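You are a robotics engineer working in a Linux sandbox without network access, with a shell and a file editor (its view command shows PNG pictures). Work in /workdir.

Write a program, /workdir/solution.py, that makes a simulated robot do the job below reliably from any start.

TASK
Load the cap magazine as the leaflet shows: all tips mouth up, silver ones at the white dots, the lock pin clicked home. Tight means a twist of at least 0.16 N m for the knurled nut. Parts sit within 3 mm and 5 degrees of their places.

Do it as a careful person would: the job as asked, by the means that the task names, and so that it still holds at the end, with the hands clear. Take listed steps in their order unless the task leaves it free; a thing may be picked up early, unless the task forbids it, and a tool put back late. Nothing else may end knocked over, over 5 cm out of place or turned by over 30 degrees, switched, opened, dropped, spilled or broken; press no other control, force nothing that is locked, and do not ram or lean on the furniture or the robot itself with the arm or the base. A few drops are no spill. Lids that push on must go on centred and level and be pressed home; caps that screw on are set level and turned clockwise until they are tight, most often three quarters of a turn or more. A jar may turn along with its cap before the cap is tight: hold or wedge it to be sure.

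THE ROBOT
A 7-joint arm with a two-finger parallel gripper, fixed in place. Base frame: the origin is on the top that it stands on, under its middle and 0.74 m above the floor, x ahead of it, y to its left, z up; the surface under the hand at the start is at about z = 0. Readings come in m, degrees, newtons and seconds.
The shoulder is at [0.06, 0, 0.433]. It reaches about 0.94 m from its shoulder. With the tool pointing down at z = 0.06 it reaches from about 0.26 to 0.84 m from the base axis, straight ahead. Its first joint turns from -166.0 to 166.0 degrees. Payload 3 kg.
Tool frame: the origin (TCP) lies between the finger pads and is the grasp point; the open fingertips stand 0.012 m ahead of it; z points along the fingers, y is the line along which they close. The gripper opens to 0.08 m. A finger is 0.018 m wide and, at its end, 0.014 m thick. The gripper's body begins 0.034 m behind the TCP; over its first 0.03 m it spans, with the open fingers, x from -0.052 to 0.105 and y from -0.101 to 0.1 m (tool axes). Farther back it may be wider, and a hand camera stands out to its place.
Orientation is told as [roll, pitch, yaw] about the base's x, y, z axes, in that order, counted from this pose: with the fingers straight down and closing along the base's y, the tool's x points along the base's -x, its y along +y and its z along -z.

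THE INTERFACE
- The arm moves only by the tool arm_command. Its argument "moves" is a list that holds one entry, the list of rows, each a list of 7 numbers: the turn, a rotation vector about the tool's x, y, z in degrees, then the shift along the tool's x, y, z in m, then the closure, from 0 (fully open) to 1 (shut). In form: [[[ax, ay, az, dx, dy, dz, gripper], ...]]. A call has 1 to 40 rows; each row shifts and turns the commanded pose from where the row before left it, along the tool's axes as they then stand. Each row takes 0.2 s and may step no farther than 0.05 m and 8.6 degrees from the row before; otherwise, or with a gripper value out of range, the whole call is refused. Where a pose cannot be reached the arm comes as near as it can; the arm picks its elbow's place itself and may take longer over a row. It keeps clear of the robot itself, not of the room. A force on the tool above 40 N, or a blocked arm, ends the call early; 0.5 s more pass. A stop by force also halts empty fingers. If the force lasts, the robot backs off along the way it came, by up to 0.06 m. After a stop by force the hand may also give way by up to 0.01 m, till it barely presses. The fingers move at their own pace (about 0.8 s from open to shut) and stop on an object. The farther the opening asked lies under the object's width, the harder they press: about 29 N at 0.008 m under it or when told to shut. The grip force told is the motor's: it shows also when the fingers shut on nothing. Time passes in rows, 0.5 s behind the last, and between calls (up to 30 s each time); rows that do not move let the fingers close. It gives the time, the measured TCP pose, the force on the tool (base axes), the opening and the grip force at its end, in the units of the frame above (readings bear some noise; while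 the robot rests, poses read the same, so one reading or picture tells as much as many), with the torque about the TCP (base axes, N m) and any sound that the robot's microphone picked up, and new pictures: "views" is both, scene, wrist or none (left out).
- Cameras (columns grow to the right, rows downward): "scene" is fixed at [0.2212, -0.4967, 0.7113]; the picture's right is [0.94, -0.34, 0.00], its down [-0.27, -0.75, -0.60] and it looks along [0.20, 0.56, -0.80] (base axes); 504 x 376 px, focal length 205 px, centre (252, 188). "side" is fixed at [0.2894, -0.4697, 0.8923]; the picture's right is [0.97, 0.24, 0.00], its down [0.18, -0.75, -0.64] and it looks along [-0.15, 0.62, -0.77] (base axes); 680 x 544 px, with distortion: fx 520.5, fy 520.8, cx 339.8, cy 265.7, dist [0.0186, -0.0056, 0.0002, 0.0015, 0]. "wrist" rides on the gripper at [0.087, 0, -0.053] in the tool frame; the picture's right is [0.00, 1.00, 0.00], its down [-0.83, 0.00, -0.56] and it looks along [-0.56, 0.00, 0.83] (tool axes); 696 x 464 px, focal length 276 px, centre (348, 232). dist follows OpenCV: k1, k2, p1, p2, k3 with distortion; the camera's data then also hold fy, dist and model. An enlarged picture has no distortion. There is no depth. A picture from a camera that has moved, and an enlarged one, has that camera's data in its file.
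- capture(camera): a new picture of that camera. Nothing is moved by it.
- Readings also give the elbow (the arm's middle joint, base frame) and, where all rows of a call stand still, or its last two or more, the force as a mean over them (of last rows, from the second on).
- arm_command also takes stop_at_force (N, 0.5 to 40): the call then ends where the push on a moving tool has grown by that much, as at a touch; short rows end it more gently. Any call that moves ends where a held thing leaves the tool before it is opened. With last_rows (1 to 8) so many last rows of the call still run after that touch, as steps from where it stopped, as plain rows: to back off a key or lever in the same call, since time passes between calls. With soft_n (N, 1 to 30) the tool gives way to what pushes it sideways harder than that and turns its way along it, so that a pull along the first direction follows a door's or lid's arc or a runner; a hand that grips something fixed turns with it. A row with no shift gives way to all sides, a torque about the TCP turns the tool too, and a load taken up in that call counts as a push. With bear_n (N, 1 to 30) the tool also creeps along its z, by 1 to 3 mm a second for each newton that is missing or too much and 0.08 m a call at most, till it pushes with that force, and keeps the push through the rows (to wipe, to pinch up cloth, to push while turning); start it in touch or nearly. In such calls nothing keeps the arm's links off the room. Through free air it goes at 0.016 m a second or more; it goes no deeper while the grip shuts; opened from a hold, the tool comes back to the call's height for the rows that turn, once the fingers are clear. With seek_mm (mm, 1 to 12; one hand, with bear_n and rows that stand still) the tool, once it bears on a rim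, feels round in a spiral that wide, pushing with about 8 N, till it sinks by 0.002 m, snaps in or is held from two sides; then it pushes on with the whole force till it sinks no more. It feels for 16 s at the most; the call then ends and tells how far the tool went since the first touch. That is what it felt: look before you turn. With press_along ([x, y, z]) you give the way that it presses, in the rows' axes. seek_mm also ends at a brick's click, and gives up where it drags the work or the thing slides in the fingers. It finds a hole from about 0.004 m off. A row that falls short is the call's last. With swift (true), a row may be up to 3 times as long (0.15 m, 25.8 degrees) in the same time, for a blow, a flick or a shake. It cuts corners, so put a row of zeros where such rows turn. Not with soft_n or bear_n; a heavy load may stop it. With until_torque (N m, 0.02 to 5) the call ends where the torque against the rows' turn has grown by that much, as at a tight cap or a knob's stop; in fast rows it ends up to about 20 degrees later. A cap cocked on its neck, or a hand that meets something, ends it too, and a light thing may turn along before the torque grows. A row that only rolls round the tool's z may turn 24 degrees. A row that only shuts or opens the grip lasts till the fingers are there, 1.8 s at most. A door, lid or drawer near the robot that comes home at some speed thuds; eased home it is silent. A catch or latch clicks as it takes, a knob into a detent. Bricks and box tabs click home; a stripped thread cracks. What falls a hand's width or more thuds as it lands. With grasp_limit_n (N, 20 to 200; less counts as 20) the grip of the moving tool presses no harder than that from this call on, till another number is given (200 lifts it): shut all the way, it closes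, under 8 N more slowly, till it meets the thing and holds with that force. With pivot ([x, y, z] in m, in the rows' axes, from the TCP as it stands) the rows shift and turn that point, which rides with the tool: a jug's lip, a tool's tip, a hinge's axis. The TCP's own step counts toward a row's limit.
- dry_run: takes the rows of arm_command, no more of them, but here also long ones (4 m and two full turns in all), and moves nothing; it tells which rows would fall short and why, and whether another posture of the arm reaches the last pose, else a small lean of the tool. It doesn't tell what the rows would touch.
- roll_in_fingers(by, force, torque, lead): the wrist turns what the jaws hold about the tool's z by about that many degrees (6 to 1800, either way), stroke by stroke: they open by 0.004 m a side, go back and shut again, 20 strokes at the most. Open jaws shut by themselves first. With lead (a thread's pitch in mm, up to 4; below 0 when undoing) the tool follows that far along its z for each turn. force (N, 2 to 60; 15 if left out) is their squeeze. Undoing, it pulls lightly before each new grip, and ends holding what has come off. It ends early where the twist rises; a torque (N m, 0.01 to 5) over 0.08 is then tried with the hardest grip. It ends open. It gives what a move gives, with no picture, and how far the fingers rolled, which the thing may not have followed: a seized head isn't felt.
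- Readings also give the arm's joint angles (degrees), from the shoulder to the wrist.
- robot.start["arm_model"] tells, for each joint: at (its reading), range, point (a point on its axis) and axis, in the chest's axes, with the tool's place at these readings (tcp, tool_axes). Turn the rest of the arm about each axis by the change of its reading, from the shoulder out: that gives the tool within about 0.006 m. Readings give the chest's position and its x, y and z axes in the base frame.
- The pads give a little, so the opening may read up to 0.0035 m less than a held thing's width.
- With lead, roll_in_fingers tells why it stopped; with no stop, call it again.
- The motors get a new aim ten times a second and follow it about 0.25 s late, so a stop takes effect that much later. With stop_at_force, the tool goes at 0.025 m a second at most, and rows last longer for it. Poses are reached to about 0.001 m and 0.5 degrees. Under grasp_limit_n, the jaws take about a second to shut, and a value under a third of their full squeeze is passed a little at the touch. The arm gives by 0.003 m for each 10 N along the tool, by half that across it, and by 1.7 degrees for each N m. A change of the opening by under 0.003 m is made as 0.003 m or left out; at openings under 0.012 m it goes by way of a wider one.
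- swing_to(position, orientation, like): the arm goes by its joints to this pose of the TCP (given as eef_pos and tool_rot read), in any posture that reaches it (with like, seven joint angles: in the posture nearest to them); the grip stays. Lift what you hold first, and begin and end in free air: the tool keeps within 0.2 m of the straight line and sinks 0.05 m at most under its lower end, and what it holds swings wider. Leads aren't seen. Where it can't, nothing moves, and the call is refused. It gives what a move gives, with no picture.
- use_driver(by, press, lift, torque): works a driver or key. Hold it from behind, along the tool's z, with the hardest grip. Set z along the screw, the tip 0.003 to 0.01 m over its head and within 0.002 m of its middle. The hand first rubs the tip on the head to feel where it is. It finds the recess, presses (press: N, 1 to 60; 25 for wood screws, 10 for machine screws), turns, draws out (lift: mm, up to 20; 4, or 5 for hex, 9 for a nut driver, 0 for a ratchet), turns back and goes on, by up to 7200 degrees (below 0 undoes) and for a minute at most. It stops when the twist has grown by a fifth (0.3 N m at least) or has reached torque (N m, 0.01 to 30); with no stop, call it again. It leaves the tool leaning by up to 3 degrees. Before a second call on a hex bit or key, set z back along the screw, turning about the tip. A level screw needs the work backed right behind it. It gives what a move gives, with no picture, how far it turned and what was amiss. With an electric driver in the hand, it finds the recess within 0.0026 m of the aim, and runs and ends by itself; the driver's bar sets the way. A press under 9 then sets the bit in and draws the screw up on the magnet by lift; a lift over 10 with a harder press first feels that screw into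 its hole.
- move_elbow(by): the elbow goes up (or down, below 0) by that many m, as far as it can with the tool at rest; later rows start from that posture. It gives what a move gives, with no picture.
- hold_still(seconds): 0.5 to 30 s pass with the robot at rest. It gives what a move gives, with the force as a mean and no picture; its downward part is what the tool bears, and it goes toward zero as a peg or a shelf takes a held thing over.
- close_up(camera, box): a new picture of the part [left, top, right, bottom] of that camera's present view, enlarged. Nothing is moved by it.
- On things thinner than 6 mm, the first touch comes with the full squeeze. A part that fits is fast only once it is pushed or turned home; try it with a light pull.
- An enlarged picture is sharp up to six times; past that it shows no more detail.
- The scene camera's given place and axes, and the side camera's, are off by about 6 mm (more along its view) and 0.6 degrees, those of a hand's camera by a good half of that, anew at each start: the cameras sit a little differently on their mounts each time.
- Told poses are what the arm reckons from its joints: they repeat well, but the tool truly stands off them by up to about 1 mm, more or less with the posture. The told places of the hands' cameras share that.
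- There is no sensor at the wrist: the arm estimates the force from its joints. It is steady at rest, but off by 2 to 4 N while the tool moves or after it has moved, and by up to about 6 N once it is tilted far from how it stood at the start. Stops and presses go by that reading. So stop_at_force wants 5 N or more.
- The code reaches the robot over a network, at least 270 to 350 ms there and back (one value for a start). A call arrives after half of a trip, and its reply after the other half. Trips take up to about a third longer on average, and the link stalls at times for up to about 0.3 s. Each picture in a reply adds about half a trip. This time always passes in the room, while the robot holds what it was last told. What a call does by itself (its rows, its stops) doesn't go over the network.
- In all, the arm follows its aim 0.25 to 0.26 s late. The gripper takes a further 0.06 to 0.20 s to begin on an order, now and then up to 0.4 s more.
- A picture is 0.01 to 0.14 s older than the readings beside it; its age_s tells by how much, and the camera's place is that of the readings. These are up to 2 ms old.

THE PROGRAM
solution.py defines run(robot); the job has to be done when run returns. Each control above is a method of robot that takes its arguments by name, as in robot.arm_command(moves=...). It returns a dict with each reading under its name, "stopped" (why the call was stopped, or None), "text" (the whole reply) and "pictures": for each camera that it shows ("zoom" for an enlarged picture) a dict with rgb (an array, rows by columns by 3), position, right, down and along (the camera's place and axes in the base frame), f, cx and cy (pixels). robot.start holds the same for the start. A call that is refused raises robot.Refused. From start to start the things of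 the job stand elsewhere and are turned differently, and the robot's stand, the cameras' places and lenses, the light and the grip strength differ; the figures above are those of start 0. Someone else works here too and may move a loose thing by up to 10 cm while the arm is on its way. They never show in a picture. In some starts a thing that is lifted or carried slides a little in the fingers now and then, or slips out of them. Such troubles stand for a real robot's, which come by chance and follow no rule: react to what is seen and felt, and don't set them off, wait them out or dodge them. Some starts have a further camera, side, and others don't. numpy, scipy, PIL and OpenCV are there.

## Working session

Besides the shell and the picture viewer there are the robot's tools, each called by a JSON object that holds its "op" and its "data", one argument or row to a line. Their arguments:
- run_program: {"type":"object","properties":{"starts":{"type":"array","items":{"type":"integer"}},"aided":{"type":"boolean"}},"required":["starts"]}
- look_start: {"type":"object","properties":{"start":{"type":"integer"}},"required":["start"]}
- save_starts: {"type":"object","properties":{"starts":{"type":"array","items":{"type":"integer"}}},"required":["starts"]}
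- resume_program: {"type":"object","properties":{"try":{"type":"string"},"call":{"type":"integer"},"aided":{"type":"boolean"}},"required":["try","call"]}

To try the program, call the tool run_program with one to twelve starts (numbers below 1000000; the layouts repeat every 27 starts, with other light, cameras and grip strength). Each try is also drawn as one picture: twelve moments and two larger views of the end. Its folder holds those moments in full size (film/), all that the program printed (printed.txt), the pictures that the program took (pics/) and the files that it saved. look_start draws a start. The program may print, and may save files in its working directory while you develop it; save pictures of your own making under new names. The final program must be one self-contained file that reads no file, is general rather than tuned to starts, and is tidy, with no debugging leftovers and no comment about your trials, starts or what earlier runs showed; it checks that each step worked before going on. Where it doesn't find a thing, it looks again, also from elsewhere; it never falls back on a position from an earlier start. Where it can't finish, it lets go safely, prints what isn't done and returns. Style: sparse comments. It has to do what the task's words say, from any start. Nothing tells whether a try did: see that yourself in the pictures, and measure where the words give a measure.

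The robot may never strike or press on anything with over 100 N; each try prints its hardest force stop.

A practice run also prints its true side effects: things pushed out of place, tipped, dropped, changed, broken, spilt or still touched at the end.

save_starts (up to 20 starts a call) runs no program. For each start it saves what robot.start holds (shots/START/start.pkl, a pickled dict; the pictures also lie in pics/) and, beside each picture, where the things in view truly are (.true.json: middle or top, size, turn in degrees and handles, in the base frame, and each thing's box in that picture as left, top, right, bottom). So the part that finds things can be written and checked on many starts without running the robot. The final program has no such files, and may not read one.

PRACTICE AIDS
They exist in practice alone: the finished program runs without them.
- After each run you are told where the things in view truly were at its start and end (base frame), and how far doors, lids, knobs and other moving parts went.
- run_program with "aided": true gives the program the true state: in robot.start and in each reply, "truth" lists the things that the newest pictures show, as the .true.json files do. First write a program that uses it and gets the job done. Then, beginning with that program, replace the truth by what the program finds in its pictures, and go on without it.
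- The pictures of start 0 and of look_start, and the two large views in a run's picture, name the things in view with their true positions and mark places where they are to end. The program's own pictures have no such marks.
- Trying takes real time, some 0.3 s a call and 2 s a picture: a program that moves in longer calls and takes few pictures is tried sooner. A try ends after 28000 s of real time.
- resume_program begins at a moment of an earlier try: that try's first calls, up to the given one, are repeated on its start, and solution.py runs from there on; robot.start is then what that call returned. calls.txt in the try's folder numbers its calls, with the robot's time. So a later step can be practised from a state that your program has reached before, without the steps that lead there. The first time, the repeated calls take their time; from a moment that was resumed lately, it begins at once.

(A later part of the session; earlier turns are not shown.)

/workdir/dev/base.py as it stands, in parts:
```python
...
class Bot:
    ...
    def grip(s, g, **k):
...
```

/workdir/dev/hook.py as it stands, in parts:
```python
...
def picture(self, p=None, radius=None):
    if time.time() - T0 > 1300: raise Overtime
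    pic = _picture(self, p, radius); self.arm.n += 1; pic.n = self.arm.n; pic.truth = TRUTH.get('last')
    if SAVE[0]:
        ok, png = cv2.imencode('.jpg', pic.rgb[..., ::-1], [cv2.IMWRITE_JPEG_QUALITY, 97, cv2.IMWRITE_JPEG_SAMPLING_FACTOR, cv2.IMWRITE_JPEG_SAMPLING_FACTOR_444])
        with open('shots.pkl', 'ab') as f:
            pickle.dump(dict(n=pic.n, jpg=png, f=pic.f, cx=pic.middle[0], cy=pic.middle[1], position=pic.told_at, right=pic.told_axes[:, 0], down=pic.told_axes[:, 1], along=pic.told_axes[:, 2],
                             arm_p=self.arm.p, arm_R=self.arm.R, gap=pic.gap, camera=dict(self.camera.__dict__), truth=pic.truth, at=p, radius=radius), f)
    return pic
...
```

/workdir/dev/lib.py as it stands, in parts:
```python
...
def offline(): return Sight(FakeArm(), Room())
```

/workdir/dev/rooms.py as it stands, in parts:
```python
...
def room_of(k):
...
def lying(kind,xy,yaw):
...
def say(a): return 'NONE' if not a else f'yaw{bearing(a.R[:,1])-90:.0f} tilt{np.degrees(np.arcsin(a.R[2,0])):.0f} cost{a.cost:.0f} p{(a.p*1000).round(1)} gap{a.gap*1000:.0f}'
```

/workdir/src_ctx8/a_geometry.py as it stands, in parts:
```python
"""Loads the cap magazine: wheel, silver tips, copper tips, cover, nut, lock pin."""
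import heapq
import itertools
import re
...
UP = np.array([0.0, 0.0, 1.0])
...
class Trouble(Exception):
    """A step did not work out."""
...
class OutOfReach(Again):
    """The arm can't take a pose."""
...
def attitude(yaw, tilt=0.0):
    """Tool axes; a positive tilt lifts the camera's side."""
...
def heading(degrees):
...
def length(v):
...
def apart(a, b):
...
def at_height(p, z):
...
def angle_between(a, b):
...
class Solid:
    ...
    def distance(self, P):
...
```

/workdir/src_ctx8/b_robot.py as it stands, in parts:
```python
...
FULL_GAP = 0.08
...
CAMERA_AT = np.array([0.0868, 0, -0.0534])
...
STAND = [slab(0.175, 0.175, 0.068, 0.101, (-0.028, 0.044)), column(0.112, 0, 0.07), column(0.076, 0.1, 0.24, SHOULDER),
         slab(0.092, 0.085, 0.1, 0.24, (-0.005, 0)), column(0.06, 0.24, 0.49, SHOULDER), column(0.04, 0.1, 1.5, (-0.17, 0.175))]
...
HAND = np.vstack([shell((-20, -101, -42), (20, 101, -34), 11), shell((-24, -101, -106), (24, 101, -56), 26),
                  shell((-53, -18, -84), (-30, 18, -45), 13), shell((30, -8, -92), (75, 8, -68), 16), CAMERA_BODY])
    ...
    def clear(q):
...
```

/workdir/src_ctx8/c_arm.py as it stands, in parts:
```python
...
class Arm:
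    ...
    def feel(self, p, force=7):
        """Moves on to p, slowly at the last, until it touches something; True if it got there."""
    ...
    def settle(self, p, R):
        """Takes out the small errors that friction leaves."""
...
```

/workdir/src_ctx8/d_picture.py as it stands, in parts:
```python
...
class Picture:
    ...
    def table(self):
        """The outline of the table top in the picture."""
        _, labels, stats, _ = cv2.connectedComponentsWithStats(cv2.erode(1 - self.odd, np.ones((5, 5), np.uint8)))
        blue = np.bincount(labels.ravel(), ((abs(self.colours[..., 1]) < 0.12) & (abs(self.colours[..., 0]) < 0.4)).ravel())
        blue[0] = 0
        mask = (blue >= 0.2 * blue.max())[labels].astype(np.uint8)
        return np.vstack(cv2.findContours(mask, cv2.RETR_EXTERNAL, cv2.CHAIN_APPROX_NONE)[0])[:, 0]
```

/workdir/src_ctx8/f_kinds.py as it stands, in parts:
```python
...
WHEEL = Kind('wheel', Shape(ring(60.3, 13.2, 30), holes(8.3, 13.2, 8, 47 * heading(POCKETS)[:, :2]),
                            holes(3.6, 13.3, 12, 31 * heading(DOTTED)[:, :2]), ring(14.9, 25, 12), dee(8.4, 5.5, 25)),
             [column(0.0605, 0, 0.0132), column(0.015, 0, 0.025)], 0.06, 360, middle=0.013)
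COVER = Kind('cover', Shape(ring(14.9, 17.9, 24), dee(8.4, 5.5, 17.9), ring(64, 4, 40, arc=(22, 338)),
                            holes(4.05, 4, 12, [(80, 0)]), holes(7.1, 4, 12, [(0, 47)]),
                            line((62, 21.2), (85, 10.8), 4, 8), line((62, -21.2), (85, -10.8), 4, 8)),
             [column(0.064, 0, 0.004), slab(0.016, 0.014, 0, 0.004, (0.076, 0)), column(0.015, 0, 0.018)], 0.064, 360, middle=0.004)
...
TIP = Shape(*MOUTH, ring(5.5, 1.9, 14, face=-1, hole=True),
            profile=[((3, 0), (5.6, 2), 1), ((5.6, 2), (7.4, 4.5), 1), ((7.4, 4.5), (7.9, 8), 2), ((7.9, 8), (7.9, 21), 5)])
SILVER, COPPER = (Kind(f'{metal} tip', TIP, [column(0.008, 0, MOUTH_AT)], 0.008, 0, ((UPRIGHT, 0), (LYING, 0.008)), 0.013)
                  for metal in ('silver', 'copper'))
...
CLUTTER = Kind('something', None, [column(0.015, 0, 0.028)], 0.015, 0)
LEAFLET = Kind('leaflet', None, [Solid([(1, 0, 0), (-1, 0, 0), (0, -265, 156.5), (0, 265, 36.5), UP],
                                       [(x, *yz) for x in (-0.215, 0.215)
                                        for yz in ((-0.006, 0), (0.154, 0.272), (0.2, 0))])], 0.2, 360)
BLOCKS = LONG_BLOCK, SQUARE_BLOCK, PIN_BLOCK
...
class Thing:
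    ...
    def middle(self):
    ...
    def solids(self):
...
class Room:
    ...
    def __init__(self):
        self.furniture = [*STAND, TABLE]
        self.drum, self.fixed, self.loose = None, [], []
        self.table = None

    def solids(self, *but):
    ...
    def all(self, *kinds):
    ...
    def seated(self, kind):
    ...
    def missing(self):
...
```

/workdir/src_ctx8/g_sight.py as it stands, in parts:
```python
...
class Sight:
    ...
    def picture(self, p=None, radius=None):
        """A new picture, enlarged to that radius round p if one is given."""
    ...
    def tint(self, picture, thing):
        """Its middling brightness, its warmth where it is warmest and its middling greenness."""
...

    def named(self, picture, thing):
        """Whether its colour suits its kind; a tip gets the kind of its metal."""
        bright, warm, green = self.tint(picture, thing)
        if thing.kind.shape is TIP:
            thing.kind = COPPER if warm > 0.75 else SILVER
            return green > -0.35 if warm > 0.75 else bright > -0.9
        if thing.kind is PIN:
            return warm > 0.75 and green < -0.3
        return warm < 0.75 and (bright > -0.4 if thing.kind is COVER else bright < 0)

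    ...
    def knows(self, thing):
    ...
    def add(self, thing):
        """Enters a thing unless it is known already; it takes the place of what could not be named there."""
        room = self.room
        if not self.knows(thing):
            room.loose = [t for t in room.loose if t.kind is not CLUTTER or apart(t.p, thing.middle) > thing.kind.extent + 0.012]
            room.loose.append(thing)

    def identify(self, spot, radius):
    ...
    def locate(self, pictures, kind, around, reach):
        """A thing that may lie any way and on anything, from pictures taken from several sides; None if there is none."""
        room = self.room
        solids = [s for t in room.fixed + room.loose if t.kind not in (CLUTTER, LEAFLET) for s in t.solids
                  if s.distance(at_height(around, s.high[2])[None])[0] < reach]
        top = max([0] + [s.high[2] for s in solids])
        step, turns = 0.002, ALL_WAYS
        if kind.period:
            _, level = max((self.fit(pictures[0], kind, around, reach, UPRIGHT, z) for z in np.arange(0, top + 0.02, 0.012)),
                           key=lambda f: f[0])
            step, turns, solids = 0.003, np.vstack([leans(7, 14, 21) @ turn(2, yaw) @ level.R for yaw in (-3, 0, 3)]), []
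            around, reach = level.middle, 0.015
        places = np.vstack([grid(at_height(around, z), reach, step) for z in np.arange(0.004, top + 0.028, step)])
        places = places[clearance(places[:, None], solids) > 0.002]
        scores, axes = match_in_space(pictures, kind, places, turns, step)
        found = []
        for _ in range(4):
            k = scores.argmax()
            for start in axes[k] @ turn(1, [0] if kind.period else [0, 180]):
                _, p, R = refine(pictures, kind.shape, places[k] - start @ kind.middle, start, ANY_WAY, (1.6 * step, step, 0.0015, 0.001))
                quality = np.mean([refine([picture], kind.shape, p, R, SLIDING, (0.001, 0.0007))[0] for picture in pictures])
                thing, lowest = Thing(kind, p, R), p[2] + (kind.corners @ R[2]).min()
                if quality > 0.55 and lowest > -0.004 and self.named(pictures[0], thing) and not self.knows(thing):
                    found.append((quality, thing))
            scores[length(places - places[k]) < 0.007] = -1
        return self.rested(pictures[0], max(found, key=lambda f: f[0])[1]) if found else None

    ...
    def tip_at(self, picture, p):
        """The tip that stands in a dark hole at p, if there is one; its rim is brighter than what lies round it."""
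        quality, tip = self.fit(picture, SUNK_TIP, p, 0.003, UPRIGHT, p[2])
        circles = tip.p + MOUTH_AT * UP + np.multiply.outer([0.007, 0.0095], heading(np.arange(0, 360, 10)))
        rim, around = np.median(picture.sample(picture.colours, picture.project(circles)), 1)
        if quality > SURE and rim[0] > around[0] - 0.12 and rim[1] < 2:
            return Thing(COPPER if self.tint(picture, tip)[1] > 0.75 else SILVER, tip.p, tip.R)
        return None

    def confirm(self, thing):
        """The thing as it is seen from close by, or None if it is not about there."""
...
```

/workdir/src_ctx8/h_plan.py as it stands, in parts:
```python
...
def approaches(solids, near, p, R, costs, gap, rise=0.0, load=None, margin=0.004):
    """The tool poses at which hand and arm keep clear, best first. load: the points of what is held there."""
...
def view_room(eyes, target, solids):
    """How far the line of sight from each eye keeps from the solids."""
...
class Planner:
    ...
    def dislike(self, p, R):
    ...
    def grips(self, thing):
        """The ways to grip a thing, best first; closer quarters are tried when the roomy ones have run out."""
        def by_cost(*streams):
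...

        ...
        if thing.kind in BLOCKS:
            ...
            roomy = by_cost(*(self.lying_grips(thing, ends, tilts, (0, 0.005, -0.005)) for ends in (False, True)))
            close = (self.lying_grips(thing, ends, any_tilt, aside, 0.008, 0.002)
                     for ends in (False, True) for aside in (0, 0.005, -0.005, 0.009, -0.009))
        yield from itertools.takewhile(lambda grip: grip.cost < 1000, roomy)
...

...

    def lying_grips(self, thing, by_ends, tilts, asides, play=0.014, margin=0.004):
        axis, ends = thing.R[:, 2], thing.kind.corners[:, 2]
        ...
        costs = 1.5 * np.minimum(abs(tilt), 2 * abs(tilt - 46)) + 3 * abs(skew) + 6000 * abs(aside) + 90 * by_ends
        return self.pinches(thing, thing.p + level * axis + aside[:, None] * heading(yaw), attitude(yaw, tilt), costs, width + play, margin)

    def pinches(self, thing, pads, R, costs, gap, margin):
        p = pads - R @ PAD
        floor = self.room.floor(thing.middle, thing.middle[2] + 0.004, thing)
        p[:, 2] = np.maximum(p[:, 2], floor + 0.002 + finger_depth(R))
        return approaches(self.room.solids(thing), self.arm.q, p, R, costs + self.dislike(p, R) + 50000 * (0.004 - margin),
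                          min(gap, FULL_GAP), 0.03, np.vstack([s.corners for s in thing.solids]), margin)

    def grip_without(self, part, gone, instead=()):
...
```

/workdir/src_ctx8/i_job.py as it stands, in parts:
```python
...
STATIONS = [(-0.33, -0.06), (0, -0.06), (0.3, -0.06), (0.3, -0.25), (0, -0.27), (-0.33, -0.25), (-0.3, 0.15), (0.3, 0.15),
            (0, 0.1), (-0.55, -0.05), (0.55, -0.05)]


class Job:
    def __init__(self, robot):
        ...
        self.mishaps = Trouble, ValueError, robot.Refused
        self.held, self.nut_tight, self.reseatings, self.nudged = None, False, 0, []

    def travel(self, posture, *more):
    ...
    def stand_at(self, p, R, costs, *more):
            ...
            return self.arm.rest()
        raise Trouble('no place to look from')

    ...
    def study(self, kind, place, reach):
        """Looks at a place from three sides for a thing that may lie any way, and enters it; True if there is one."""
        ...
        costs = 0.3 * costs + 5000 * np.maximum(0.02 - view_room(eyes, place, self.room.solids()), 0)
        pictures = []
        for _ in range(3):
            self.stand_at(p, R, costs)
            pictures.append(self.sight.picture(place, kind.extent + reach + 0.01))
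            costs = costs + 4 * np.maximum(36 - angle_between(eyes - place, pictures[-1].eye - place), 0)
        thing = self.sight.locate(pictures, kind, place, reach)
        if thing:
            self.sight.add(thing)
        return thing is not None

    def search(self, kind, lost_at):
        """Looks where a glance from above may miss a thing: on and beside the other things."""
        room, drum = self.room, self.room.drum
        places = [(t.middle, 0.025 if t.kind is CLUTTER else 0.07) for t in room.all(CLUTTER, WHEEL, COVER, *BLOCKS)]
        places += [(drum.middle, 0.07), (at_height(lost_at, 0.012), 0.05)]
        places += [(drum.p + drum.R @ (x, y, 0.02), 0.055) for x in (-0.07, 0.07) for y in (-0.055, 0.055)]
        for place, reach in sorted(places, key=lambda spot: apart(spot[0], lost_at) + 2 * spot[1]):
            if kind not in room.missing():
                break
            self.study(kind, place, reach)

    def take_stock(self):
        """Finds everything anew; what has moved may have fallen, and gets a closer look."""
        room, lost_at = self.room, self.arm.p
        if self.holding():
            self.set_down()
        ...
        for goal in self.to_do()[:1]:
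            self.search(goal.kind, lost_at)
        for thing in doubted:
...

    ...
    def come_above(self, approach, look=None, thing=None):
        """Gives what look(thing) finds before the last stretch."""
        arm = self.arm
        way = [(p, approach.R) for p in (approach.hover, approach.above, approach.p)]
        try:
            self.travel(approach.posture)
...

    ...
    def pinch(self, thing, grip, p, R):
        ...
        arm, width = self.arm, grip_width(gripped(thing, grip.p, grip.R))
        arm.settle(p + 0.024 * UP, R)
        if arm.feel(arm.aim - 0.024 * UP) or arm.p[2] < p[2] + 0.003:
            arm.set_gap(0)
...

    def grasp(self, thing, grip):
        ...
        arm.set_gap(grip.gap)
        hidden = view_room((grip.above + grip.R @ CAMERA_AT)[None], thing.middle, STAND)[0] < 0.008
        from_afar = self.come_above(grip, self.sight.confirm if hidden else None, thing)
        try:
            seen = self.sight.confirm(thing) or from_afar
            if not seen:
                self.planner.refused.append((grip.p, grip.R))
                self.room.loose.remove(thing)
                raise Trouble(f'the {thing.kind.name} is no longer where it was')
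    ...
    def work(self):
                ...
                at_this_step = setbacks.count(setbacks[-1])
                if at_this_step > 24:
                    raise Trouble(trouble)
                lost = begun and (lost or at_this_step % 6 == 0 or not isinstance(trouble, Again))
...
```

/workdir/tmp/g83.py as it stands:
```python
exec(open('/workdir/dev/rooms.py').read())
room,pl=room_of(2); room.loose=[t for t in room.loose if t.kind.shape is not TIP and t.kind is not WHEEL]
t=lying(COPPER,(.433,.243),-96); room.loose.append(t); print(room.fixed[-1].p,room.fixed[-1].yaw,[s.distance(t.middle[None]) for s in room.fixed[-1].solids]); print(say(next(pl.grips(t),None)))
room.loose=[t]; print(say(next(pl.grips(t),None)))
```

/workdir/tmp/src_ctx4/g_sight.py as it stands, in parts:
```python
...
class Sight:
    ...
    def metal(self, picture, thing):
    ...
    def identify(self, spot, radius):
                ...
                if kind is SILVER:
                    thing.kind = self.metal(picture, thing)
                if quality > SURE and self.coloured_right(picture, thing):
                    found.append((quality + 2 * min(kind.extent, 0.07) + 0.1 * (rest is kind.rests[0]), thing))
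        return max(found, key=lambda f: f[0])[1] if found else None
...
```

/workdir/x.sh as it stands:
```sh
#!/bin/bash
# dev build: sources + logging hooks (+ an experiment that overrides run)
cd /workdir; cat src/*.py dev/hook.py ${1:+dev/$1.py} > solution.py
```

```bash
cd /workdir && python3 - <<'E'
import re
def sub(f, a, b):
    s = open(f'src/{f}.py').read(); assert s.count(a) == 1, (f, a, s.count(a)); open(f'src/{f}.py', 'w').write(s.replace(a, b))
sub('d_picture', "_, labels, stats, _ = cv2.connectedComponentsWithStats(cv2.erode(1 - self.odd, np.ones((5, 5), np.uint8)))",
    "_, labels = cv2.connectedComponents(cv2.erode(1 - self.odd, np.ones((5, 5), np.uint8)))")
sub('a_geometry', "import heapq\n", "import contextlib\nimport heapq\n")
sub('g_sight', '''    def named(self, picture, thing):
''', '''    def metal(self, picture, tip):
        """Silver looks warmer near the drum, whose orange it mirrors."""
        limit = np.interp(apart(tip.p, self.room.drum.p), (0.06, 0.13), (1.1, 0.78))
        return COPPER if self.tint(picture, tip)[1] > limit else SILVER

    def named(self, picture, thing):
''')
sub('g_sight', '''            thing.kind = COPPER if warm > 0.75 else SILVER
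            return green > -0.35 if warm > 0.75 else bright > -0.9
''', '''            thing.kind = self.metal(picture, thing)
            return green > -0.35 if thing.kind is COPPER else bright > -0.9
''')
sub('g_sight', "rim[0] > around[0] - 0.12 and rim[1] < 2:\n            return Thing(COPPER if self.tint(picture, tip)[1] > 0.75 else SILVER, tip.p, tip.R)",
    "rim[0] > around[0] - 0.2 and rim[1] < 2:\n            return Thing(self.metal(picture, tip), tip.p, tip.R)")
sub('g_sight', '''        """Enters a thing unless it is known already; it takes the place of what could not be named there."""
        room = self.room
        if not self.knows(thing):
            room.loose = [t for t in room.loose if t.kind is not CLUTTER or apart(t.p, thing.middle) > thing.kind.extent + 0.012]
            room.loose.append(thing)
''', '''        """Enters a thing unless it is known already; what was only roughly known there gives way to it."""
        room, leaflet = self.room, self.room.seated(LEAFLET)
        if self.knows(thing):
            return
        room.loose = [t for t in room.loose if t.kind is not CLUTTER or apart(t.p, thing.middle) > thing.kind.extent + 0.012]
        room.loose.append(thing)
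        if leaflet:
            x, y, _ = (thing.middle - leaflet.p) @ leaflet.R
            if abs(x) < 0.2 and abs(y) < 0.011:
                leaflet.p = leaflet.p + (y + 0.011) * leaflet.R[:, 1]
''')
sub('g_sight', '''                if quality > 0.55 and lowest > -0.004 and self.named(pictures[0], thing) and not self.knows(thing):
''', '''                fresh = not self.knows(thing) and sum(length(thing.middle - at) < 0.006 for at in room.unconfirmed) < 2
                if quality > 0.55 and lowest > -0.004 and fresh and self.named(pictures[0], thing):
''')
sub('f_kinds', "        self.table = None\n", "        self.table, self.unconfirmed = None, []\n")

sub('h_plan', '''            close = (self.lying_grips(thing, ends, any_tilt, aside, 0.008, 0.002)
''', '''            close = (self.lying_grips(thing, ends, any_tilt, aside, 0.008, 0.002, 0.018)
''')
sub('h_plan', "def lying_grips(self, thing, by_ends, tilts, asides, play=0.014, margin=0.004):", "def lying_grips(self, thing, by_ends, tilts, asides, play=0.014, margin=0.004, rise=0.03):")
sub('h_plan', '''        return self.pinches(thing, thing.p + level * axis + aside[:, None] * heading(yaw), attitude(yaw, tilt), costs, width + play, margin)

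    def pinches(self, thing, pads, R, costs, gap, margin):
''', '''        pads = thing.p + level * axis + aside[:, None] * heading(yaw)
        return self.pinches(thing, pads, attitude(yaw, tilt), costs, width + play, margin, rise)

    def pinches(self, thing, pads, R, costs, gap, margin, rise=0.03):
        """With a low rise the fingers may also take the thing by its upper part, so that a steep hand clears the table."""
''')
sub('h_plan', '''        return approaches(self.room.solids(thing), self.arm.q, p, R, costs + self.dislike(p, R) + 50000 * (0.004 - margin),
                          min(gap, FULL_GAP), 0.03, np.vstack([s.corners for s in thing.solids]), margin)
''', '''        higher = np.clip(floor + margin + 0.0005 - p[:, 2] - (R[:, 2] @ HAND.T).min(1), 0, 0.007 * (rise < 0.03))
        p[:, 2] += higher
        costs = costs + 10000 * higher + self.dislike(p, R) + 50000 * (0.004 - margin)
        return approaches(self.room.solids(thing), self.arm.q, p, R, costs, min(gap, FULL_GAP), rise,
                          np.vstack([s.corners for s in thing.solids]), margin)
''')

sub('i_job', '''(0, 0.1), (-0.55, -0.05), (0.55, -0.05)]
''', '''(0, 0.1), (-0.55, -0.05), (0.55, -0.05)]
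UNDER_THE_STAND = [(0.13, -0.09), (0.13, 0), (0.13, 0.09), (0.13, 0.18), (0.05, -0.13), (0.05, 0.2)]
''')
sub('i_job', '''        self.held, self.nut_tight, self.reseatings, self.nudged = None, False, 0, []
''', '''        self.held, self.worked_at, self.nut_tight = None, self.arm.p, False
        self.reseatings, self.vain_searches, self.nudged = 0, 0, []
''')
sub('i_job', "        raise Trouble('no place to look from')", "        raise OutOfReach('no place to look from')")
sub('i_job', '''    def search(self, kind, lost_at):
        """Looks where a glance from above may miss a thing: on and beside the other things."""
        room, drum = self.room, self.room.drum
        places = [(t.middle, 0.025 if t.kind is CLUTTER else 0.07) for t in room.all(CLUTTER, WHEEL, COVER, *BLOCKS)]
        places += [(drum.middle, 0.07), (at_height(lost_at, 0.012), 0.05)]
        places += [(drum.p + drum.R @ (x, y, 0.02), 0.055) for x in (-0.07, 0.07) for y in (-0.055, 0.055)]
        for place, reach in sorted(places, key=lambda spot: apart(spot[0], lost_at) + 2 * spot[1]):
            if kind not in room.missing():
                break
            self.study(kind, place, reach)
''', '''    def search(self, kind):
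        """Looks where a glance from above may miss a thing: on, beside and under the other things."""
        room, drum, leaflet = self.room, self.room.drum, self.room.seated(LEAFLET)
        places = [(t.middle, 0.025 if t.kind is CLUTTER else 0.07) for t in room.all(CLUTTER, WHEEL, COVER, *BLOCKS)]
        places += [(drum.middle, 0.07)] + [(at_height(p, 0.012), 0.055) for p in (self.worked_at, *UNDER_THE_STAND)]
        places += [(drum.p + drum.R @ (x, y, 0.02), 0.055) for x in (-0.07, 0.07) for y in (-0.055, 0.055)]
        if leaflet:
            places += [(leaflet.p + leaflet.R @ (x, -0.02, 0.012), 0.06) for x in np.linspace(-0.2, 0.2, 5)]
        for place, reach in sorted(places, key=lambda spot: apart(spot[0], self.worked_at) + 2 * spot[1]):
            if kind in room.missing():
                self.study(kind, place, reach)
        if kind in room.missing():
            self.vain_searches += 1
            room.unconfirmed.clear()
''')
sub('i_job', '''        pictures = []
        for _ in range(3):
            self.stand_at(p, R, costs)
            pictures.append(self.sight.picture(place, kind.extent + reach + 0.01))
            costs = costs + 4 * np.maximum(36 - angle_between(eyes - place, pictures[-1].eye - place), 0)
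        thing = self.sight.locate(pictures, kind, place, reach)
''', '''        pictures = []
        with contextlib.suppress(OutOfReach):
            while len(pictures) < 3:
                self.stand_at(p, R, costs)
                pictures.append(self.sight.picture(place, kind.extent + reach + 0.01))
                costs = costs + 4 * np.maximum(36 - angle_between(eyes - place, pictures[-1].eye - place), 0)
        thing = self.sight.locate(pictures, kind, place, reach) if len(pictures) > 1 else None
''')
sub('i_job', "        room, lost_at = self.room, self.arm.p\n", "        room = self.room\n")
sub('i_job', "self.search(goal.kind, lost_at)", "self.search(goal.kind)")
sub('i_job', '''        way = [(p, approach.R) for p in (approach.hover, approach.above, approach.p)]
''', '''        way, self.worked_at = [(p, approach.R) for p in (approach.hover, approach.above, approach.p)], approach.p
''')
sub('i_job', '''        arm.settle(p + 0.024 * UP, R)
        if arm.feel(arm.aim - 0.024 * UP) or''', '''        drop = grip.above - grip.p - 0.006 * UP
        arm.settle(p + drop, R)
        if arm.feel(arm.aim - drop) or''')
sub('i_job', '''        hidden = view_room((grip.above + grip.R @ CAMERA_AT)[None], thing.middle, STAND)[0] < 0.008
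        from_afar = self.come_above(grip, self.sight.confirm if hidden else None, thing)
        try:
            seen = self.sight.confirm(thing) or from_afar
            if not seen:
                self.planner.refused.append((grip.p, grip.R))
''', '''        hidden = view_room(np.array([grip.above, grip.hover]) + grip.R @ CAMERA_AT, thing.middle, STAND) < 0.008
        from_afar = self.come_above(grip, self.sight.confirm if hidden[0] else None, thing)
        try:
            seen = self.sight.confirm(thing) or from_afar or (thing if hidden.all() else None)
            if not seen:
                self.planner.refused.append((grip.p, grip.R))
                self.room.unconfirmed.append(thing.middle)
''')
sub('i_job', "                if at_this_step > 24:\n", "                if at_this_step > 24 or self.vain_searches > 4:\n")
E
./x.sh; python3 dev/unused.py; python3 tmp/g83.py; cat dev/lib.py | head -40; grep -n "install\[" runs/047_start93/log.txt | head; grep -n "install\[\|TROUBLE" runs/047_start83/log.txt | head -30; grep -n "install\[\|TROUBLE" runs/047_start90/log.txt | head -12
```

```text
unused def run
1913 lines; longest 143
[0.4298 0.1936 0.    ] -93.8633703808077 [array([-0.0016])]
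NONE
NONE
import glob, pickle, sys, time
sys.path.insert(0, '/workdir/tmp'); from mont import mont
for _f in sorted(glob.glob('/workdir/src/*.py')): exec(compile(open(_f).read(), _f, 'exec'))
np.set_printoptions(precision=4, suppress=True, linewidth=170)
def bgr(p): return p.rgb[..., ::-1].copy()
def dots(im, uv, col=(0, 255, 0), r=1.2):
    for u, v in uv.reshape(-1, 2):
        if abs(u) < 5e3 and abs(v) < 5e3: cv2.circle(im, (int((u - .5) * 16), int((v - .5) * 16)), int(r * 16), col, -1, cv2.LINE_AA, 4)
    return im
def pic_of(d, camera=None):
    if 'jpg' in d: d = dict(d, rgb=cv2.imdecode(d['jpg'], 1)[..., ::-1].copy())
    if camera is None:
        camera = Camera(d)
        if 'camera' in d: camera.__dict__.update(d['camera'])
        elif 'mount' in d: camera.offset = d['mount']
    p = Picture(d, camera, d['gap']); p.truth = d.get('truth'); p.n = d.get('n'); p.at = d.get('at'); return p
def folder(r): return (glob.glob(f'/workdir/runs/{r}') or sorted(glob.glob(f'/workdir/runs/{r}*')))[-1]
def shots(r):
    out = {}
    with open(folder(r) + '/shots.pkl', 'rb') as f:
        while True:
            try: d = pickle.load(f); out[d['n']] = d
            except EOFError: return out
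def load(f, mount): return pic_of(pickle.load(open(f, 'rb')), mount)
def show(pic, shape, p, R, im=None, col=(0, 255, 0)):
    P, _ = shape.edges(p, R, pic.eye); return dots(bgr(pic) if im is None else im, pic.project(p + P @ R.T), col)
def ortho(pic, p, R, half, res, ticks=0.01):
    g = np.arange(-half, half, res) + res / 2; X, Y = np.meshgrid(g, -g)
    im = pic.sample(bgr(pic), pic.project(p + np.stack([X, Y, 0 * X], -1) @ R.T))
    for t in np.arange(-(half // ticks), half // ticks + 1) * ticks:
        for s in np.arange(-(half // ticks), half // ticks + 1) * ticks: dots(im, np.array([t + half, s + half]) / res, (0, 255, 255) if t == 0 or s == 0 else (0, 255, 0), .9)
    return im
LAY = pickle.load(open('/workdir/dev/layouts.pkl', 'rb'))
class FakeArm:
    class robot: start = dict(pictures=dict(wrist=dict(f=275.9, rgb=np.zeros((464, 696, 3)))))
def offline(): return Sight(FakeArm(), Room())
101:install[56] t72.2 real52 wheel[274.5, 300.1, 26.0]
118:install[95] t134.8 real87 silver tip[288.7, 255.3, 26.0]
135:install[133] t189.1 real115 silver tip[312.8, 327.4, 26.0]
155:install[168] t240.7 real143 silver tip[289.6, 344.6, 26.0]
172:install[198] t287.2 real165 silver tip[227.5, 300.2, 26.0]
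179:  TROUBLE in install[205]: the silver tip is no longer where it was
353:install[370] t591.3 real396 silver tip[227.5, 300.2, 26.0]
355:  TROUBLE in install[370]: no silver tip can be taken
529:install[528] t885.1 real610 silver tip[227.5, 300.2, 26.0]
531:  TROUBLE in install[528]: no silver tip can be taken
111:install[58] t74.7 real53 wheel[274.7, 300.0, 26.0]
128:install[92] t129.0 real80 silver tip[289.3, 255.3, 26.0]
145:install[130] t182.8 real108 silver tip[312.6, 327.7, 26.0]
162:install[159] t229.7 real133 silver tip[289.1, 344.7, 26.0]
179:install[189] t277.4 real156 silver tip[227.7, 300.0, 26.0]
199:install[227] t335.1 real185 copper tip[312.6, 272.2, 26.0]
250:install[279] t399.5 real220 copper tip[321.7, 300.2, 26.0]
267:install[317] t454.7 real247 copper tip[260.0, 344.6, 26.0]
284:install[355] t509.2 real274 copper tip[236.8, 327.8, 26.0]
301:install[388] t558.0 real299 copper tip[236.5, 272.6, 26.0]
321:install[430] t619.0 real329 copper tip[259.3, 255.5, 26.0]
338:install[465] t672.3 real358 cover[274.7, 300.0, 51.0]
376:  TROUBLE in install[480]: a tip leans in its pocket
377:install[480] t679.1 real369 copper tip[312.0, 271.4, 26.0]
383:  TROUBLE in take[492]: the copper tip slipped out of the fingers
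384:  TROUBLE in install[492]: the copper tip slipped out of the fingers
519:install[604] t888.4 real510 copper tip[312.1, 271.6, 26.0]
524:  TROUBLE in grasp[610]: the copper tip is no longer where it was
525:  TROUBLE in take[610]: the copper tip is no longer where it was
526:  TROUBLE in install[610]: the copper tip is no longer where it was
676:install[771] t1219.6 real748 copper tip[312.1, 271.5, 26.0]
678:  TROUBLE in install[771]: no copper tip can be taken
828:install[929] t1521.7 real936 copper tip[312.1, 271.5, 26.0]
830:  TROUBLE in install[929]: no copper tip can be taken
980:install[1088] t1825.4 real1133 copper tip[312.1, 271.5, 26.0]
982:  TROUBLE in install[1088]: no copper tip can be taken
1132:install[1244] t2120.0 real1323 copper tip[312.2, 271.7, 26.0]
1134:  TROUBLE in install[1244]: no copper tip can be taken
1284:install[1403] t2422.2 real1524 copper tip[312.1, 271.5, 26.0]
1286:  TROUBLE in install[1403]: no copper tip can be taken
101:install[56] t71.3 real51 wheel[274.6, 299.8, 26.0]
106:  TROUBLE in grasp[62]: the wheel is no longer where it was
107:  TROUBLE in take[62]: the wheel is no longer where it was
108:  TROUBLE in install[62]: the wheel is no longer where it was
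238:install[111] t135.5 real101 wheel[274.6, 299.8, 26.0]
255:install[149] t191.9 real131 silver tip[288.7, 254.9, 26.0]
272:  TROUBLE in install[182]: the silver tip is not seen in its place
430:install[270] t356.6 real241 silver tip[288.7, 255.0, 26.0]
435:  TROUBLE in grasp[276]: the copper tip is no longer where it was
436:  TROUBLE in take[276]: the copper tip is no longer where it was
437:  TROUBLE in install[276]: the copper tip is no longer where it was
619:install[437] t656.6 real463 silver tip[288.7, 254.9, 26.0]
```

```bash
cd /workdir && sed -i 's/T0 > 1300/T0 > 1900/' dev/hook.py && ./x.sh && cat > tmp/g83.py <<'E'
exec(open('/workdir/dev/rooms.py').read())
room,pl=room_of(2); room.loose=[t for t in room.loose if t.kind.shape is not TIP and t.kind is not WHEEL]
s=offline(); s.room=room
t=lying(COPPER,(.433,.243),-96); s.add(t); print(room.fixed[-1].p,room.fixed[-1].yaw,[s.distance(t.middle[None]) for s in room.fixed[-1].solids]); t0=time.time(); print(say(next(pl.grips(t),None)),time.time()-t0)
room,pl=room_of(12)
for yaw in (0,45,90,150):
    t=lying(SILVER,(.128,-.087),yaw); room.loose=[t]; t0=time.time(); print(yaw,say(next(pl.grips(t),None)),time.time()-t0)
E
python3 tmp/g83.py
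```

```text
[0.4406 0.1929 0.    ] -93.8633703808077 [array([0.0078])]
yaw-186 tilt36 cost210 p[426.1 245.3  15.8] gap37 0.22308588027954102
0 yaw0 tilt52 cost216 p[141.8 -87.   16.6] gap24 1.1406397819519043
45 NONE 1.140514612197876
90 yaw-0 tilt52 cost330 p[139.8 -88.6  16.6] gap31 1.118560791015625
150 NONE 1.1392714977264404
```

{"op": "run_program", "data": {
  "starts": [83,90,93,94],
  "aided": true
}}

```text
start 83: the program ran to its end; ended at 1562 s after 903 calls; force stops 0; side effects: none; picture: runs/048_start83/film.png
truly, at the start (base frame, m): pocket wheel middle [0.317, 0.459, 0.013], turned -29.0 degrees; copper tip middle [0.116, 0.525, 0.012], turned 22.0 degrees; copper tip middle [0.311, 0.79, 0.012], turned 56.0 degrees; copper tip middle [0.26, 0.6, 0.016], turned -90.0 degrees; copper tip middle [0.321, 0.673, 0.012], turned -55.0 degrees; copper tip middle [0.388, 0.62, 0.012], turned -59.0 degrees; copper tip middle [0.321, 0.724, 0.012], turned 123.0 degrees; silver tip middle [0.251, -0.144, 0.012], turned 155.0 degrees; silver tip middle [0.159, -0.07, 0.012], turned -164.0 degrees; silver tip middle [0.32, -0.047, 0.012], turned -122.0 degrees; silver tip middle [0.366, 0.006, 0.012], turned -102.0 degrees; drum cover middle [0.237, 0.105, 0.009], turned -160.0 degrees; knurled nut middle [0.488, 0.537, 0.008], turned 36.0 degrees; lock pin middle [0.39, 0.204, 0.008], turned 56.0 degrees
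truly, at the end (base frame, m): pocket wheel middle [0.275, 0.3, 0.039], turned -90.0 degrees; copper tip middle [0.313, 0.272, 0.038], turned -29.0 degrees; copper tip middle [0.26, 0.255, 0.038], turned 135.0 degrees; copper tip middle [0.322, 0.299, 0.038], turned -47.0 degrees; copper tip middle [0.237, 0.328, 0.038], turned -34.0 degrees; copper tip middle [0.261, 0.345, 0.038], turned 1.0 degrees; copper tip middle [0.237, 0.272, 0.038], turned -27.0 degrees; silver tip middle [0.29, 0.344, 0.038], turned 169.0 degrees; silver tip middle [0.228, 0.3, 0.038], turned -40.0 degrees; silver tip middle [0.313, 0.327, 0.038], turned 149.0 degrees; silver tip middle [0.289, 0.255, 0.038], turned -4.0 degrees; drum cover middle [0.275, 0.286, 0.06], turned -90.0 degrees; knurled nut middle [0.275, 0.3, 0.077], turned 32.0 degrees; lock pin middle [0.275, 0.22, 0.055], turned -24.0 degrees; pin block middle [0.36, 0.13, 0.011], turned -90.0 degrees; leaflet middle [0.534, 0.187, 0.133], turned -94.0 degrees

start 90: the program ran to its end; ended at 1244 s after 734 calls; force stops 0; side effects: none; picture: runs/048_start90/film.png
truly, at the start (base frame, m): pocket wheel middle [0.391, 0.517, 0.013], turned -91.0 degrees; copper tip middle [0.071, 0.503, 0.012], turned -36.0 degrees; copper tip middle [0.286, 0.753, 0.012], turned -56.0 degrees; copper tip middle [0.252, 0.607, 0.016], turned -88.0 degrees; copper tip middle [0.175, 0.723, 0.012], turned -18.0 degrees; copper tip middle [0.292, 0.608, 0.016], turned -88.0 degrees; copper tip middle [0.236, 0.502, 0.012], turned 101.0 degrees; silver tip middle [0.37, 0.041, 0.012], turned -4.0 degrees; silver tip middle [0.19, -0.006, 0.016], turned -111.0 degrees; silver tip middle [0.251, -0.111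, 0.012], turned 154.0 degrees; silver tip middle [0.309, -0.046, 0.012], turned 52.0 degrees; drum cover middle [0.237, 0.105, 0.009], turned -160.0 degrees; knurled nut middle [0.098, 0.582, 0.008], turned -39.0 degrees; lock pin middle [0.428, 0.066, 0.008], turned -27.0 degrees; pin block middle [0.36, 0.13, 0.011], turned -90.0 degrees; copper tip block middle [0.251, 0.627, 0.008], turned -88.0 degrees
truly, at the end (base frame, m): pocket wheel middle [0.275, 0.3, 0.039], turned -90.0 degrees; copper tip middle [0.322, 0.299, 0.038], turned -174.0 degrees; copper tip middle [0.26, 0.255, 0.038], turned -3.0 degrees; copper tip middle [0.261, 0.344, 0.038], turned -78.0 degrees; copper tip middle [0.237, 0.273, 0.038], turned -170.0 degrees; copper tip middle [0.237, 0.328, 0.038], turned -7.0 degrees; copper tip middle [0.312, 0.272, 0.038], turned -118.0 degrees; silver tip middle [0.289, 0.255, 0.038], turned 75.0 degrees; silver tip middle [0.228, 0.3, 0.038], turned 71.0 degrees; silver tip middle [0.29, 0.344, 0.038], turned 66.0 degrees; silver tip middle [0.313, 0.327, 0.038], turned -156.0 degrees; drum cover middle [0.275, 0.286, 0.06], turned -90.0 degrees; knurled nut middle [0.275, 0.3, 0.077], turned -81.0 degrees; lock pin middle [0.275, 0.22, 0.054], turned -5.0 degrees; pin block middle [0.36, 0.13, 0.011], turned -90.0 degrees; leaflet middle [0.59, 0.256, 0.133], turned -90.0 degrees

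start 93: the program ran to its end; ended at 1244 s after 708 calls; force stops 0; side effects: none; picture: runs/048_start93/film.png
truly, at the start (base frame, m): pocket wheel middle [0.063, 0.444, 0.013], turned 157.0 degrees; copper tip middle [0.022, 0.551, 0.012], turned 9.0 degrees; copper tip middle [0.097, 0.561, 0.012], turned -118.0 degrees; copper tip middle [0.181, 0.545, 0.012], turned -180.0 degrees; copper tip middle [0.26, 0.64, 0.016], turned -90.0 degrees; copper tip middle [0.3, 0.6, 0.016], turned -90.0 degrees; copper tip middle [0.393, 0.67, 0.012], turned 133.0 degrees; silver tip middle [0.18, -0.022, 0.012], turned 56.0 degrees; silver tip middle [0.24, 0.0, 0.016], turned -90.0 degrees; silver tip middle [0.339, -0.136, 0.012], turned -37.0 degrees; silver tip middle [0.349, 0.083, 0.012], turned 31.0 degrees; drum cover middle [0.223, 0.113, 0.009], turned -161.0 degrees; knurled nut middle [0.236, 0.723, 0.008], turned 55.0 degrees; lock pin middle [0.422, 0.121, 0.008], turned -157.0 degrees; copper tip block middle [0.26, 0.62, 0.008], turned -90.0 degrees; leaflet middle [0.487, 0.403, 0.133], turned -83.0 degrees
truly, at the end (base frame, m): pocket wheel middle [0.275, 0.3, 0.039], turned -89.0 degrees; copper tip middle [0.26, 0.345, 0.038], turned 10.0 degrees; copper tip middle [0.322, 0.3, 0.038], turned -69.0 degrees; copper tip middle [0.313, 0.273, 0.038], turned 130.0 degrees; copper tip middle [0.237, 0.273, 0.038], turned -80.0 degrees; copper tip middle [0.236, 0.327, 0.038], turned -180.0 degrees; copper tip middle [0.261, 0.256, 0.038], turned -148.0 degrees; silver tip middle [0.228, 0.3, 0.038], turned -134.0 degrees; silver tip middle [0.289, 0.345, 0.038], turned -170.0 degrees; silver tip middle [0.289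, 0.256, 0.038], turned 102.0 degrees; silver tip middle [0.313, 0.328, 0.038], turned 112.0 degrees; drum cover middle [0.275, 0.286, 0.06], turned -90.0 degrees; knurled nut middle [0.275, 0.3, 0.077], turned 22.0 degrees; lock pin middle [0.275, 0.22, 0.055], turned -47.0 degrees; pin block middle [0.36, 0.13, 0.011], turned -90.0 degrees; leaflet middle [0.487, 0.403, 0.133], turned -83.0 degrees

start 94: the program ran to its end; ended at 1225 s after 671 calls; force stops 0; side effects: none; picture: runs/048_start94/film.png
truly, at the start (base frame, m): pocket wheel middle [0.254, 0.361, 0.013], turned -5.0 degrees; copper tip middle [0.032, 0.316, 0.012], turned -32.0 degrees; copper tip middle [0.212, 0.534, 0.012], turned -63.0 degrees; copper tip middle [0.306, 0.477, 0.016], turned -105.0 degrees; copper tip middle [0.238, 0.6, 0.012], turned -40.0 degrees; copper tip middle [0.345, 0.466, 0.016], turned -105.0 degrees; copper tip middle [0.355, 0.505, 0.016], turned -105.0 degrees; silver tip middle [0.101, -0.141, 0.012], turned -80.0 degrees; silver tip middle [0.24, -0.1, 0.016], turned -90.0 degrees; silver tip middle [0.187, -0.212, 0.012], turned 74.0 degrees; silver tip middle [0.423, -0.027, 0.012], turned 28.0 degrees; drum cover middle [0.229, 0.014, 0.009], turned -166.0 degrees; knurled nut middle [0.388, 0.174, 0.008], turned 91.0 degrees; lock pin middle [0.376, -0.075, 0.008], turned 174.0 degrees; leaflet middle [0.546, 0.28, 0.133], turned -99.0 degrees; copper tip block middle [0.311, 0.496, 0.008], turned -105.0 degrees
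truly, at the end (base frame, m): pocket wheel middle [0.275, 0.2, 0.039], turned -90.0 degrees; copper tip middle [0.26, 0.155, 0.038], turned -172.0 degrees; copper tip middle [0.237, 0.227, 0.038], turned 137.0 degrees; copper tip middle [0.322, 0.199, 0.038], turned -14.0 degrees; copper tip middle [0.237, 0.172, 0.038], turned -80.0 degrees; copper tip middle [0.313, 0.171, 0.038], turned 46.0 degrees; copper tip middle [0.261, 0.245, 0.038], turned -34.0 degrees; silver tip middle [0.228, 0.2, 0.038], turned 90.0 degrees; silver tip middle [0.313, 0.227, 0.038], turned -70.0 degrees; silver tip middle [0.29, 0.244, 0.038], turned -156.0 degrees; silver tip middle [0.289, 0.154, 0.038], turned -152.0 degrees; drum cover middle [0.275, 0.186, 0.06], turned -90.0 degrees; knurled nut middle [0.275, 0.2, 0.077], turned 20.0 degrees; lock pin middle [0.275, 0.12, 0.054], turned -10.0 degrees; pin block middle [0.36, 0.03, 0.011], turned -90.0 degrees; coated tip block middle [0.26, -0.12, 0.008], turned -90.0 degrees
```

```bash
cd /workdir; python3 dev/sum.py 048 | grep -v "posture is" | cut -c1-200 | head -70; grep -n "install\[\|TROUBLE\|^study\|^search" runs/048_start93/log.txt | sed -n 5,40p | cut -c1-140
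```

```text
== 048_start83 layout 2 END real 630
   162 silver tip | [174] t266.6 [250.4, -144.6, 92.1] F [0.0, 1.9, -1.7] gap 0.0 stopped in row 6: the held thing left the tool; the commanded pose is now the measured one
   162 silver tip | TROUBLE in take[175]: the silver tip slipped out of the fingers
   223 silver tip | set_down[242] t358.8 real163 silver tip[289.2, 344.6, 26.0]
   223 silver tip | TROUBLE in set_down[256]: the silver tip has to be found again
   350 silver tip | [389] t582.4 [224.2, 297.5, 58.2] seek  [-0.0012, -0.0045, -0.0009]
   395 copper tip | hold[442] copper tip moved [-0.2, -0.5, 3.3] turned [-0.   0.7  0. ] now [0.1, -0.5, 17.4] q0.67/0.82 gap 14.0
   464 copper tip | hold[477] copper tip moved [-2.1, 0.0, 1.5] turned [0.  1.9 0. ] now [-2.3, 0.0, 15.8] q0.84/0.92 gap 14.6
   464 copper tip | hold[484] copper tip moved [-1.0, 0.0, 0.4] turned [ 0.  -3.3  0. ] now [-3.2, 0.1, 16.2] q0.75/0.83 gap 14.6
   604 copper tip | hold[622] copper tip moved [-0.7, -0.0, 0.3] turned [-0.   3.3 -0. ] now [3.6, -0.0, 14.5] q0.83/0.84 gap 14.6
   748 pin | hold[849] pin moved [-2.1, -0.0, 1.3] turned [  0. -40.  -0.] now [-3.4, 9.5, 8.6] q0.85/0.89 gap 38.1
   748 pin | set_down[849] t1462.3 real592 pin[274.8, 219.9, 55.0]
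   748 pin | TROUBLE in install[865]: the pin needs another grip
== 048_start90 layout 9 END real 472
   94 silver tip | hold[114] silver tip moved [-1.0, -0.1, 0.3] turned [ 0.  -3.1  0. ] now [-0.7, -0.1, 14.7] q0.75/0.84 gap 14.6
   568 pin | set_down[672] t1143.8 real430 pin[274.3, 219.8, 55.0]
   568 pin | TROUBLE in install[687]: the pin needs another grip
== 048_start93 layout 12 END real 480
   539 pin | set_down[642] t1134.0 real432 pin[274.4, 220.1, 55.0]
   539 pin | TROUBLE in install[662]: the pin needs another grip
== 048_start94 layout 13 END real 464
   235 copper tip | hold[269] copper tip moved [-0.7, 0.1, 0.4] turned [0.  3.2 0. ] now [-1.2, -0.2, 14.9] q0.68/0.68 gap 14.6
169:install[183] t272.1 real116 silver tip[227.5, 300.2, 26.0]
189:install[215] t324.6 real135 copper tip[312.5, 272.4, 26.0]
240:install[268] t394.3 real162 copper tip[321.5, 300.1, 26.0]
257:install[306] t447.6 real179 copper tip[260.1, 344.8, 26.0]
274:install[343] t499.5 real197 copper tip[236.6, 327.8, 26.0]
291:install[373] t543.5 real216 copper tip[236.4, 272.7, 26.0]
308:install[409] t595.0 real233 copper tip[260.5, 255.3, 26.0]
325:install[449] t654.4 real255 cover[274.5, 300.1, 51.0]
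380:install[504] t726.4 real288 nut[274.5, 300.1, 69.0]
398:install[539] t776.9 real309 pin[274.4, 220.1, 55.0]
443:  TROUBLE in install[662]: the pin needs another grip
444:install[662] t1173.0 real454 pin[274.4, 220.1, 55.0]
```

```bash
cd /workdir && python3 dev/mkr.py 047_start93 1 && sed -n 200,212p runs/047_start93/calls.txt | cut -c1-140
```

```text
200 292.5 s swing_to
201 295.4 s swing_to
202 295.8 s dry_run
203 299.6 s arm_command
204 300.0 s close_up
205 302.5 s arm_command
206 303.9 s hold_still
207 305.4 s arm_command
208 308.0 s swing_to
209 310.3 s swing_to
210 313.1 s swing_to
211 314.5 s hold_still
212 314.8 s close_up
```

{"op": "resume_program", "data": {
  "try": "047_start93",
  "call": 205,
  "aided": true
}}

```text
start 93: the program crashed; ended at 3795 s after 2132 calls; force stops 0; side effects: none; picture: runs/049_start93/film.png
truly, at the start (base frame, m): pocket wheel middle [0.063, 0.444, 0.013], turned 157.0 degrees; copper tip middle [0.022, 0.551, 0.012], turned 9.0 degrees; copper tip middle [0.097, 0.561, 0.012], turned -118.0 degrees; copper tip middle [0.181, 0.545, 0.012], turned -180.0 degrees; copper tip middle [0.26, 0.64, 0.016], turned -90.0 degrees; copper tip middle [0.3, 0.6, 0.016], turned -90.0 degrees; copper tip middle [0.393, 0.67, 0.012], turned 133.0 degrees; silver tip middle [0.18, -0.022, 0.012], turned 56.0 degrees; silver tip middle [0.24, 0.0, 0.016], turned -90.0 degrees; silver tip middle [0.339, -0.136, 0.012], turned -37.0 degrees; silver tip middle [0.349, 0.083, 0.012], turned 31.0 degrees; drum cover middle [0.223, 0.113, 0.009], turned -161.0 degrees; knurled nut middle [0.236, 0.723, 0.008], turned 55.0 degrees; lock pin middle [0.422, 0.121, 0.008], turned -157.0 degrees; copper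 tip block middle [0.26, 0.62, 0.008], turned -90.0 degrees; leaflet middle [0.487, 0.403, 0.133], turned -83.0 degrees
truly, at the end (base frame, m): pocket wheel middle [0.275, 0.3, 0.039], turned -90.0 degrees; copper tip middle [0.022, 0.551, 0.012], turned 9.0 degrees; copper tip middle [0.097, 0.561, 0.012], turned -118.0 degrees; copper tip middle [0.181, 0.545, 0.012], turned -180.0 degrees; copper tip middle [0.26, 0.64, 0.016], turned -90.0 degrees; copper tip middle [0.3, 0.6, 0.016], turned -90.0 degrees; copper tip middle [0.393, 0.67, 0.012], turned 133.0 degrees; silver tip middle [0.128, -0.087, 0.008], turned 141.0 degrees; silver tip middle [0.289, 0.345, 0.038], turned -180.0 degrees; silver tip middle [0.289, 0.255, 0.038], turned 102.0 degrees; silver tip middle [0.312, 0.327, 0.038], turned -18.0 degrees; drum cover middle [0.223, 0.113, 0.009], turned -161.0 degrees; knurled nut middle [0.236, 0.723, 0.008], turned 55.0 degrees; lock pin middle [0.422, 0.121, 0.008], turned -157.0 degrees; coated tip block middle [0.26, -0.02, 0.008], turned -90.0 degrees; pin block middle [0.36, 0.13, 0.011], turned -90.0 degrees
Traceback (most recent call last):
  File "solution.py", line 2046, in run
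    try: job.work()
         ~~~~~~~~^^
  File "solution.py", line 1881, in work
    self.take_stock()
    ~~~~~~~~~~~~~~~^^
  File "solution.py", line 1959, in g
    try: r = f(self, *a, **k)
             ~^^^^^^^^^^^^^^^
  File "solution.py", line 1563, in take_stock
    self.search(goal.kind)
    ~~~~~~~~~~~^^^^^^^^^^^
  File "solution.py", line 1959, in g
    try: r = f(self, *a, **k)
             ~^^^^^^^^^^^^^^^
  File "solution.py", line 1538, in search
    self.study(kind, place, reach)
    ~~~~~~~~~~^^^^^^^^^^^^^^^^^^^^
  File "solution.py", line 1959, in g
    try: r = f(self, *a, **k)
             ~^^^^^^^^^^^^^^^
  File "solution.py", line 1521, in study
    pictures.append(self.sight.picture(place, kind.extent + reach + 0.01))
                    ~~~~~~~~~~~~~~~~~~^^^^^^^^^^^^^^^^^^^^^^^^^^^^^^^^^^^
  File "solution.py", line 1934, in picture
    if time.time() - T0 > 1900: raise Overtime
                                ^^^^^^^^^^^^^^
<run_path>.Overtime
```

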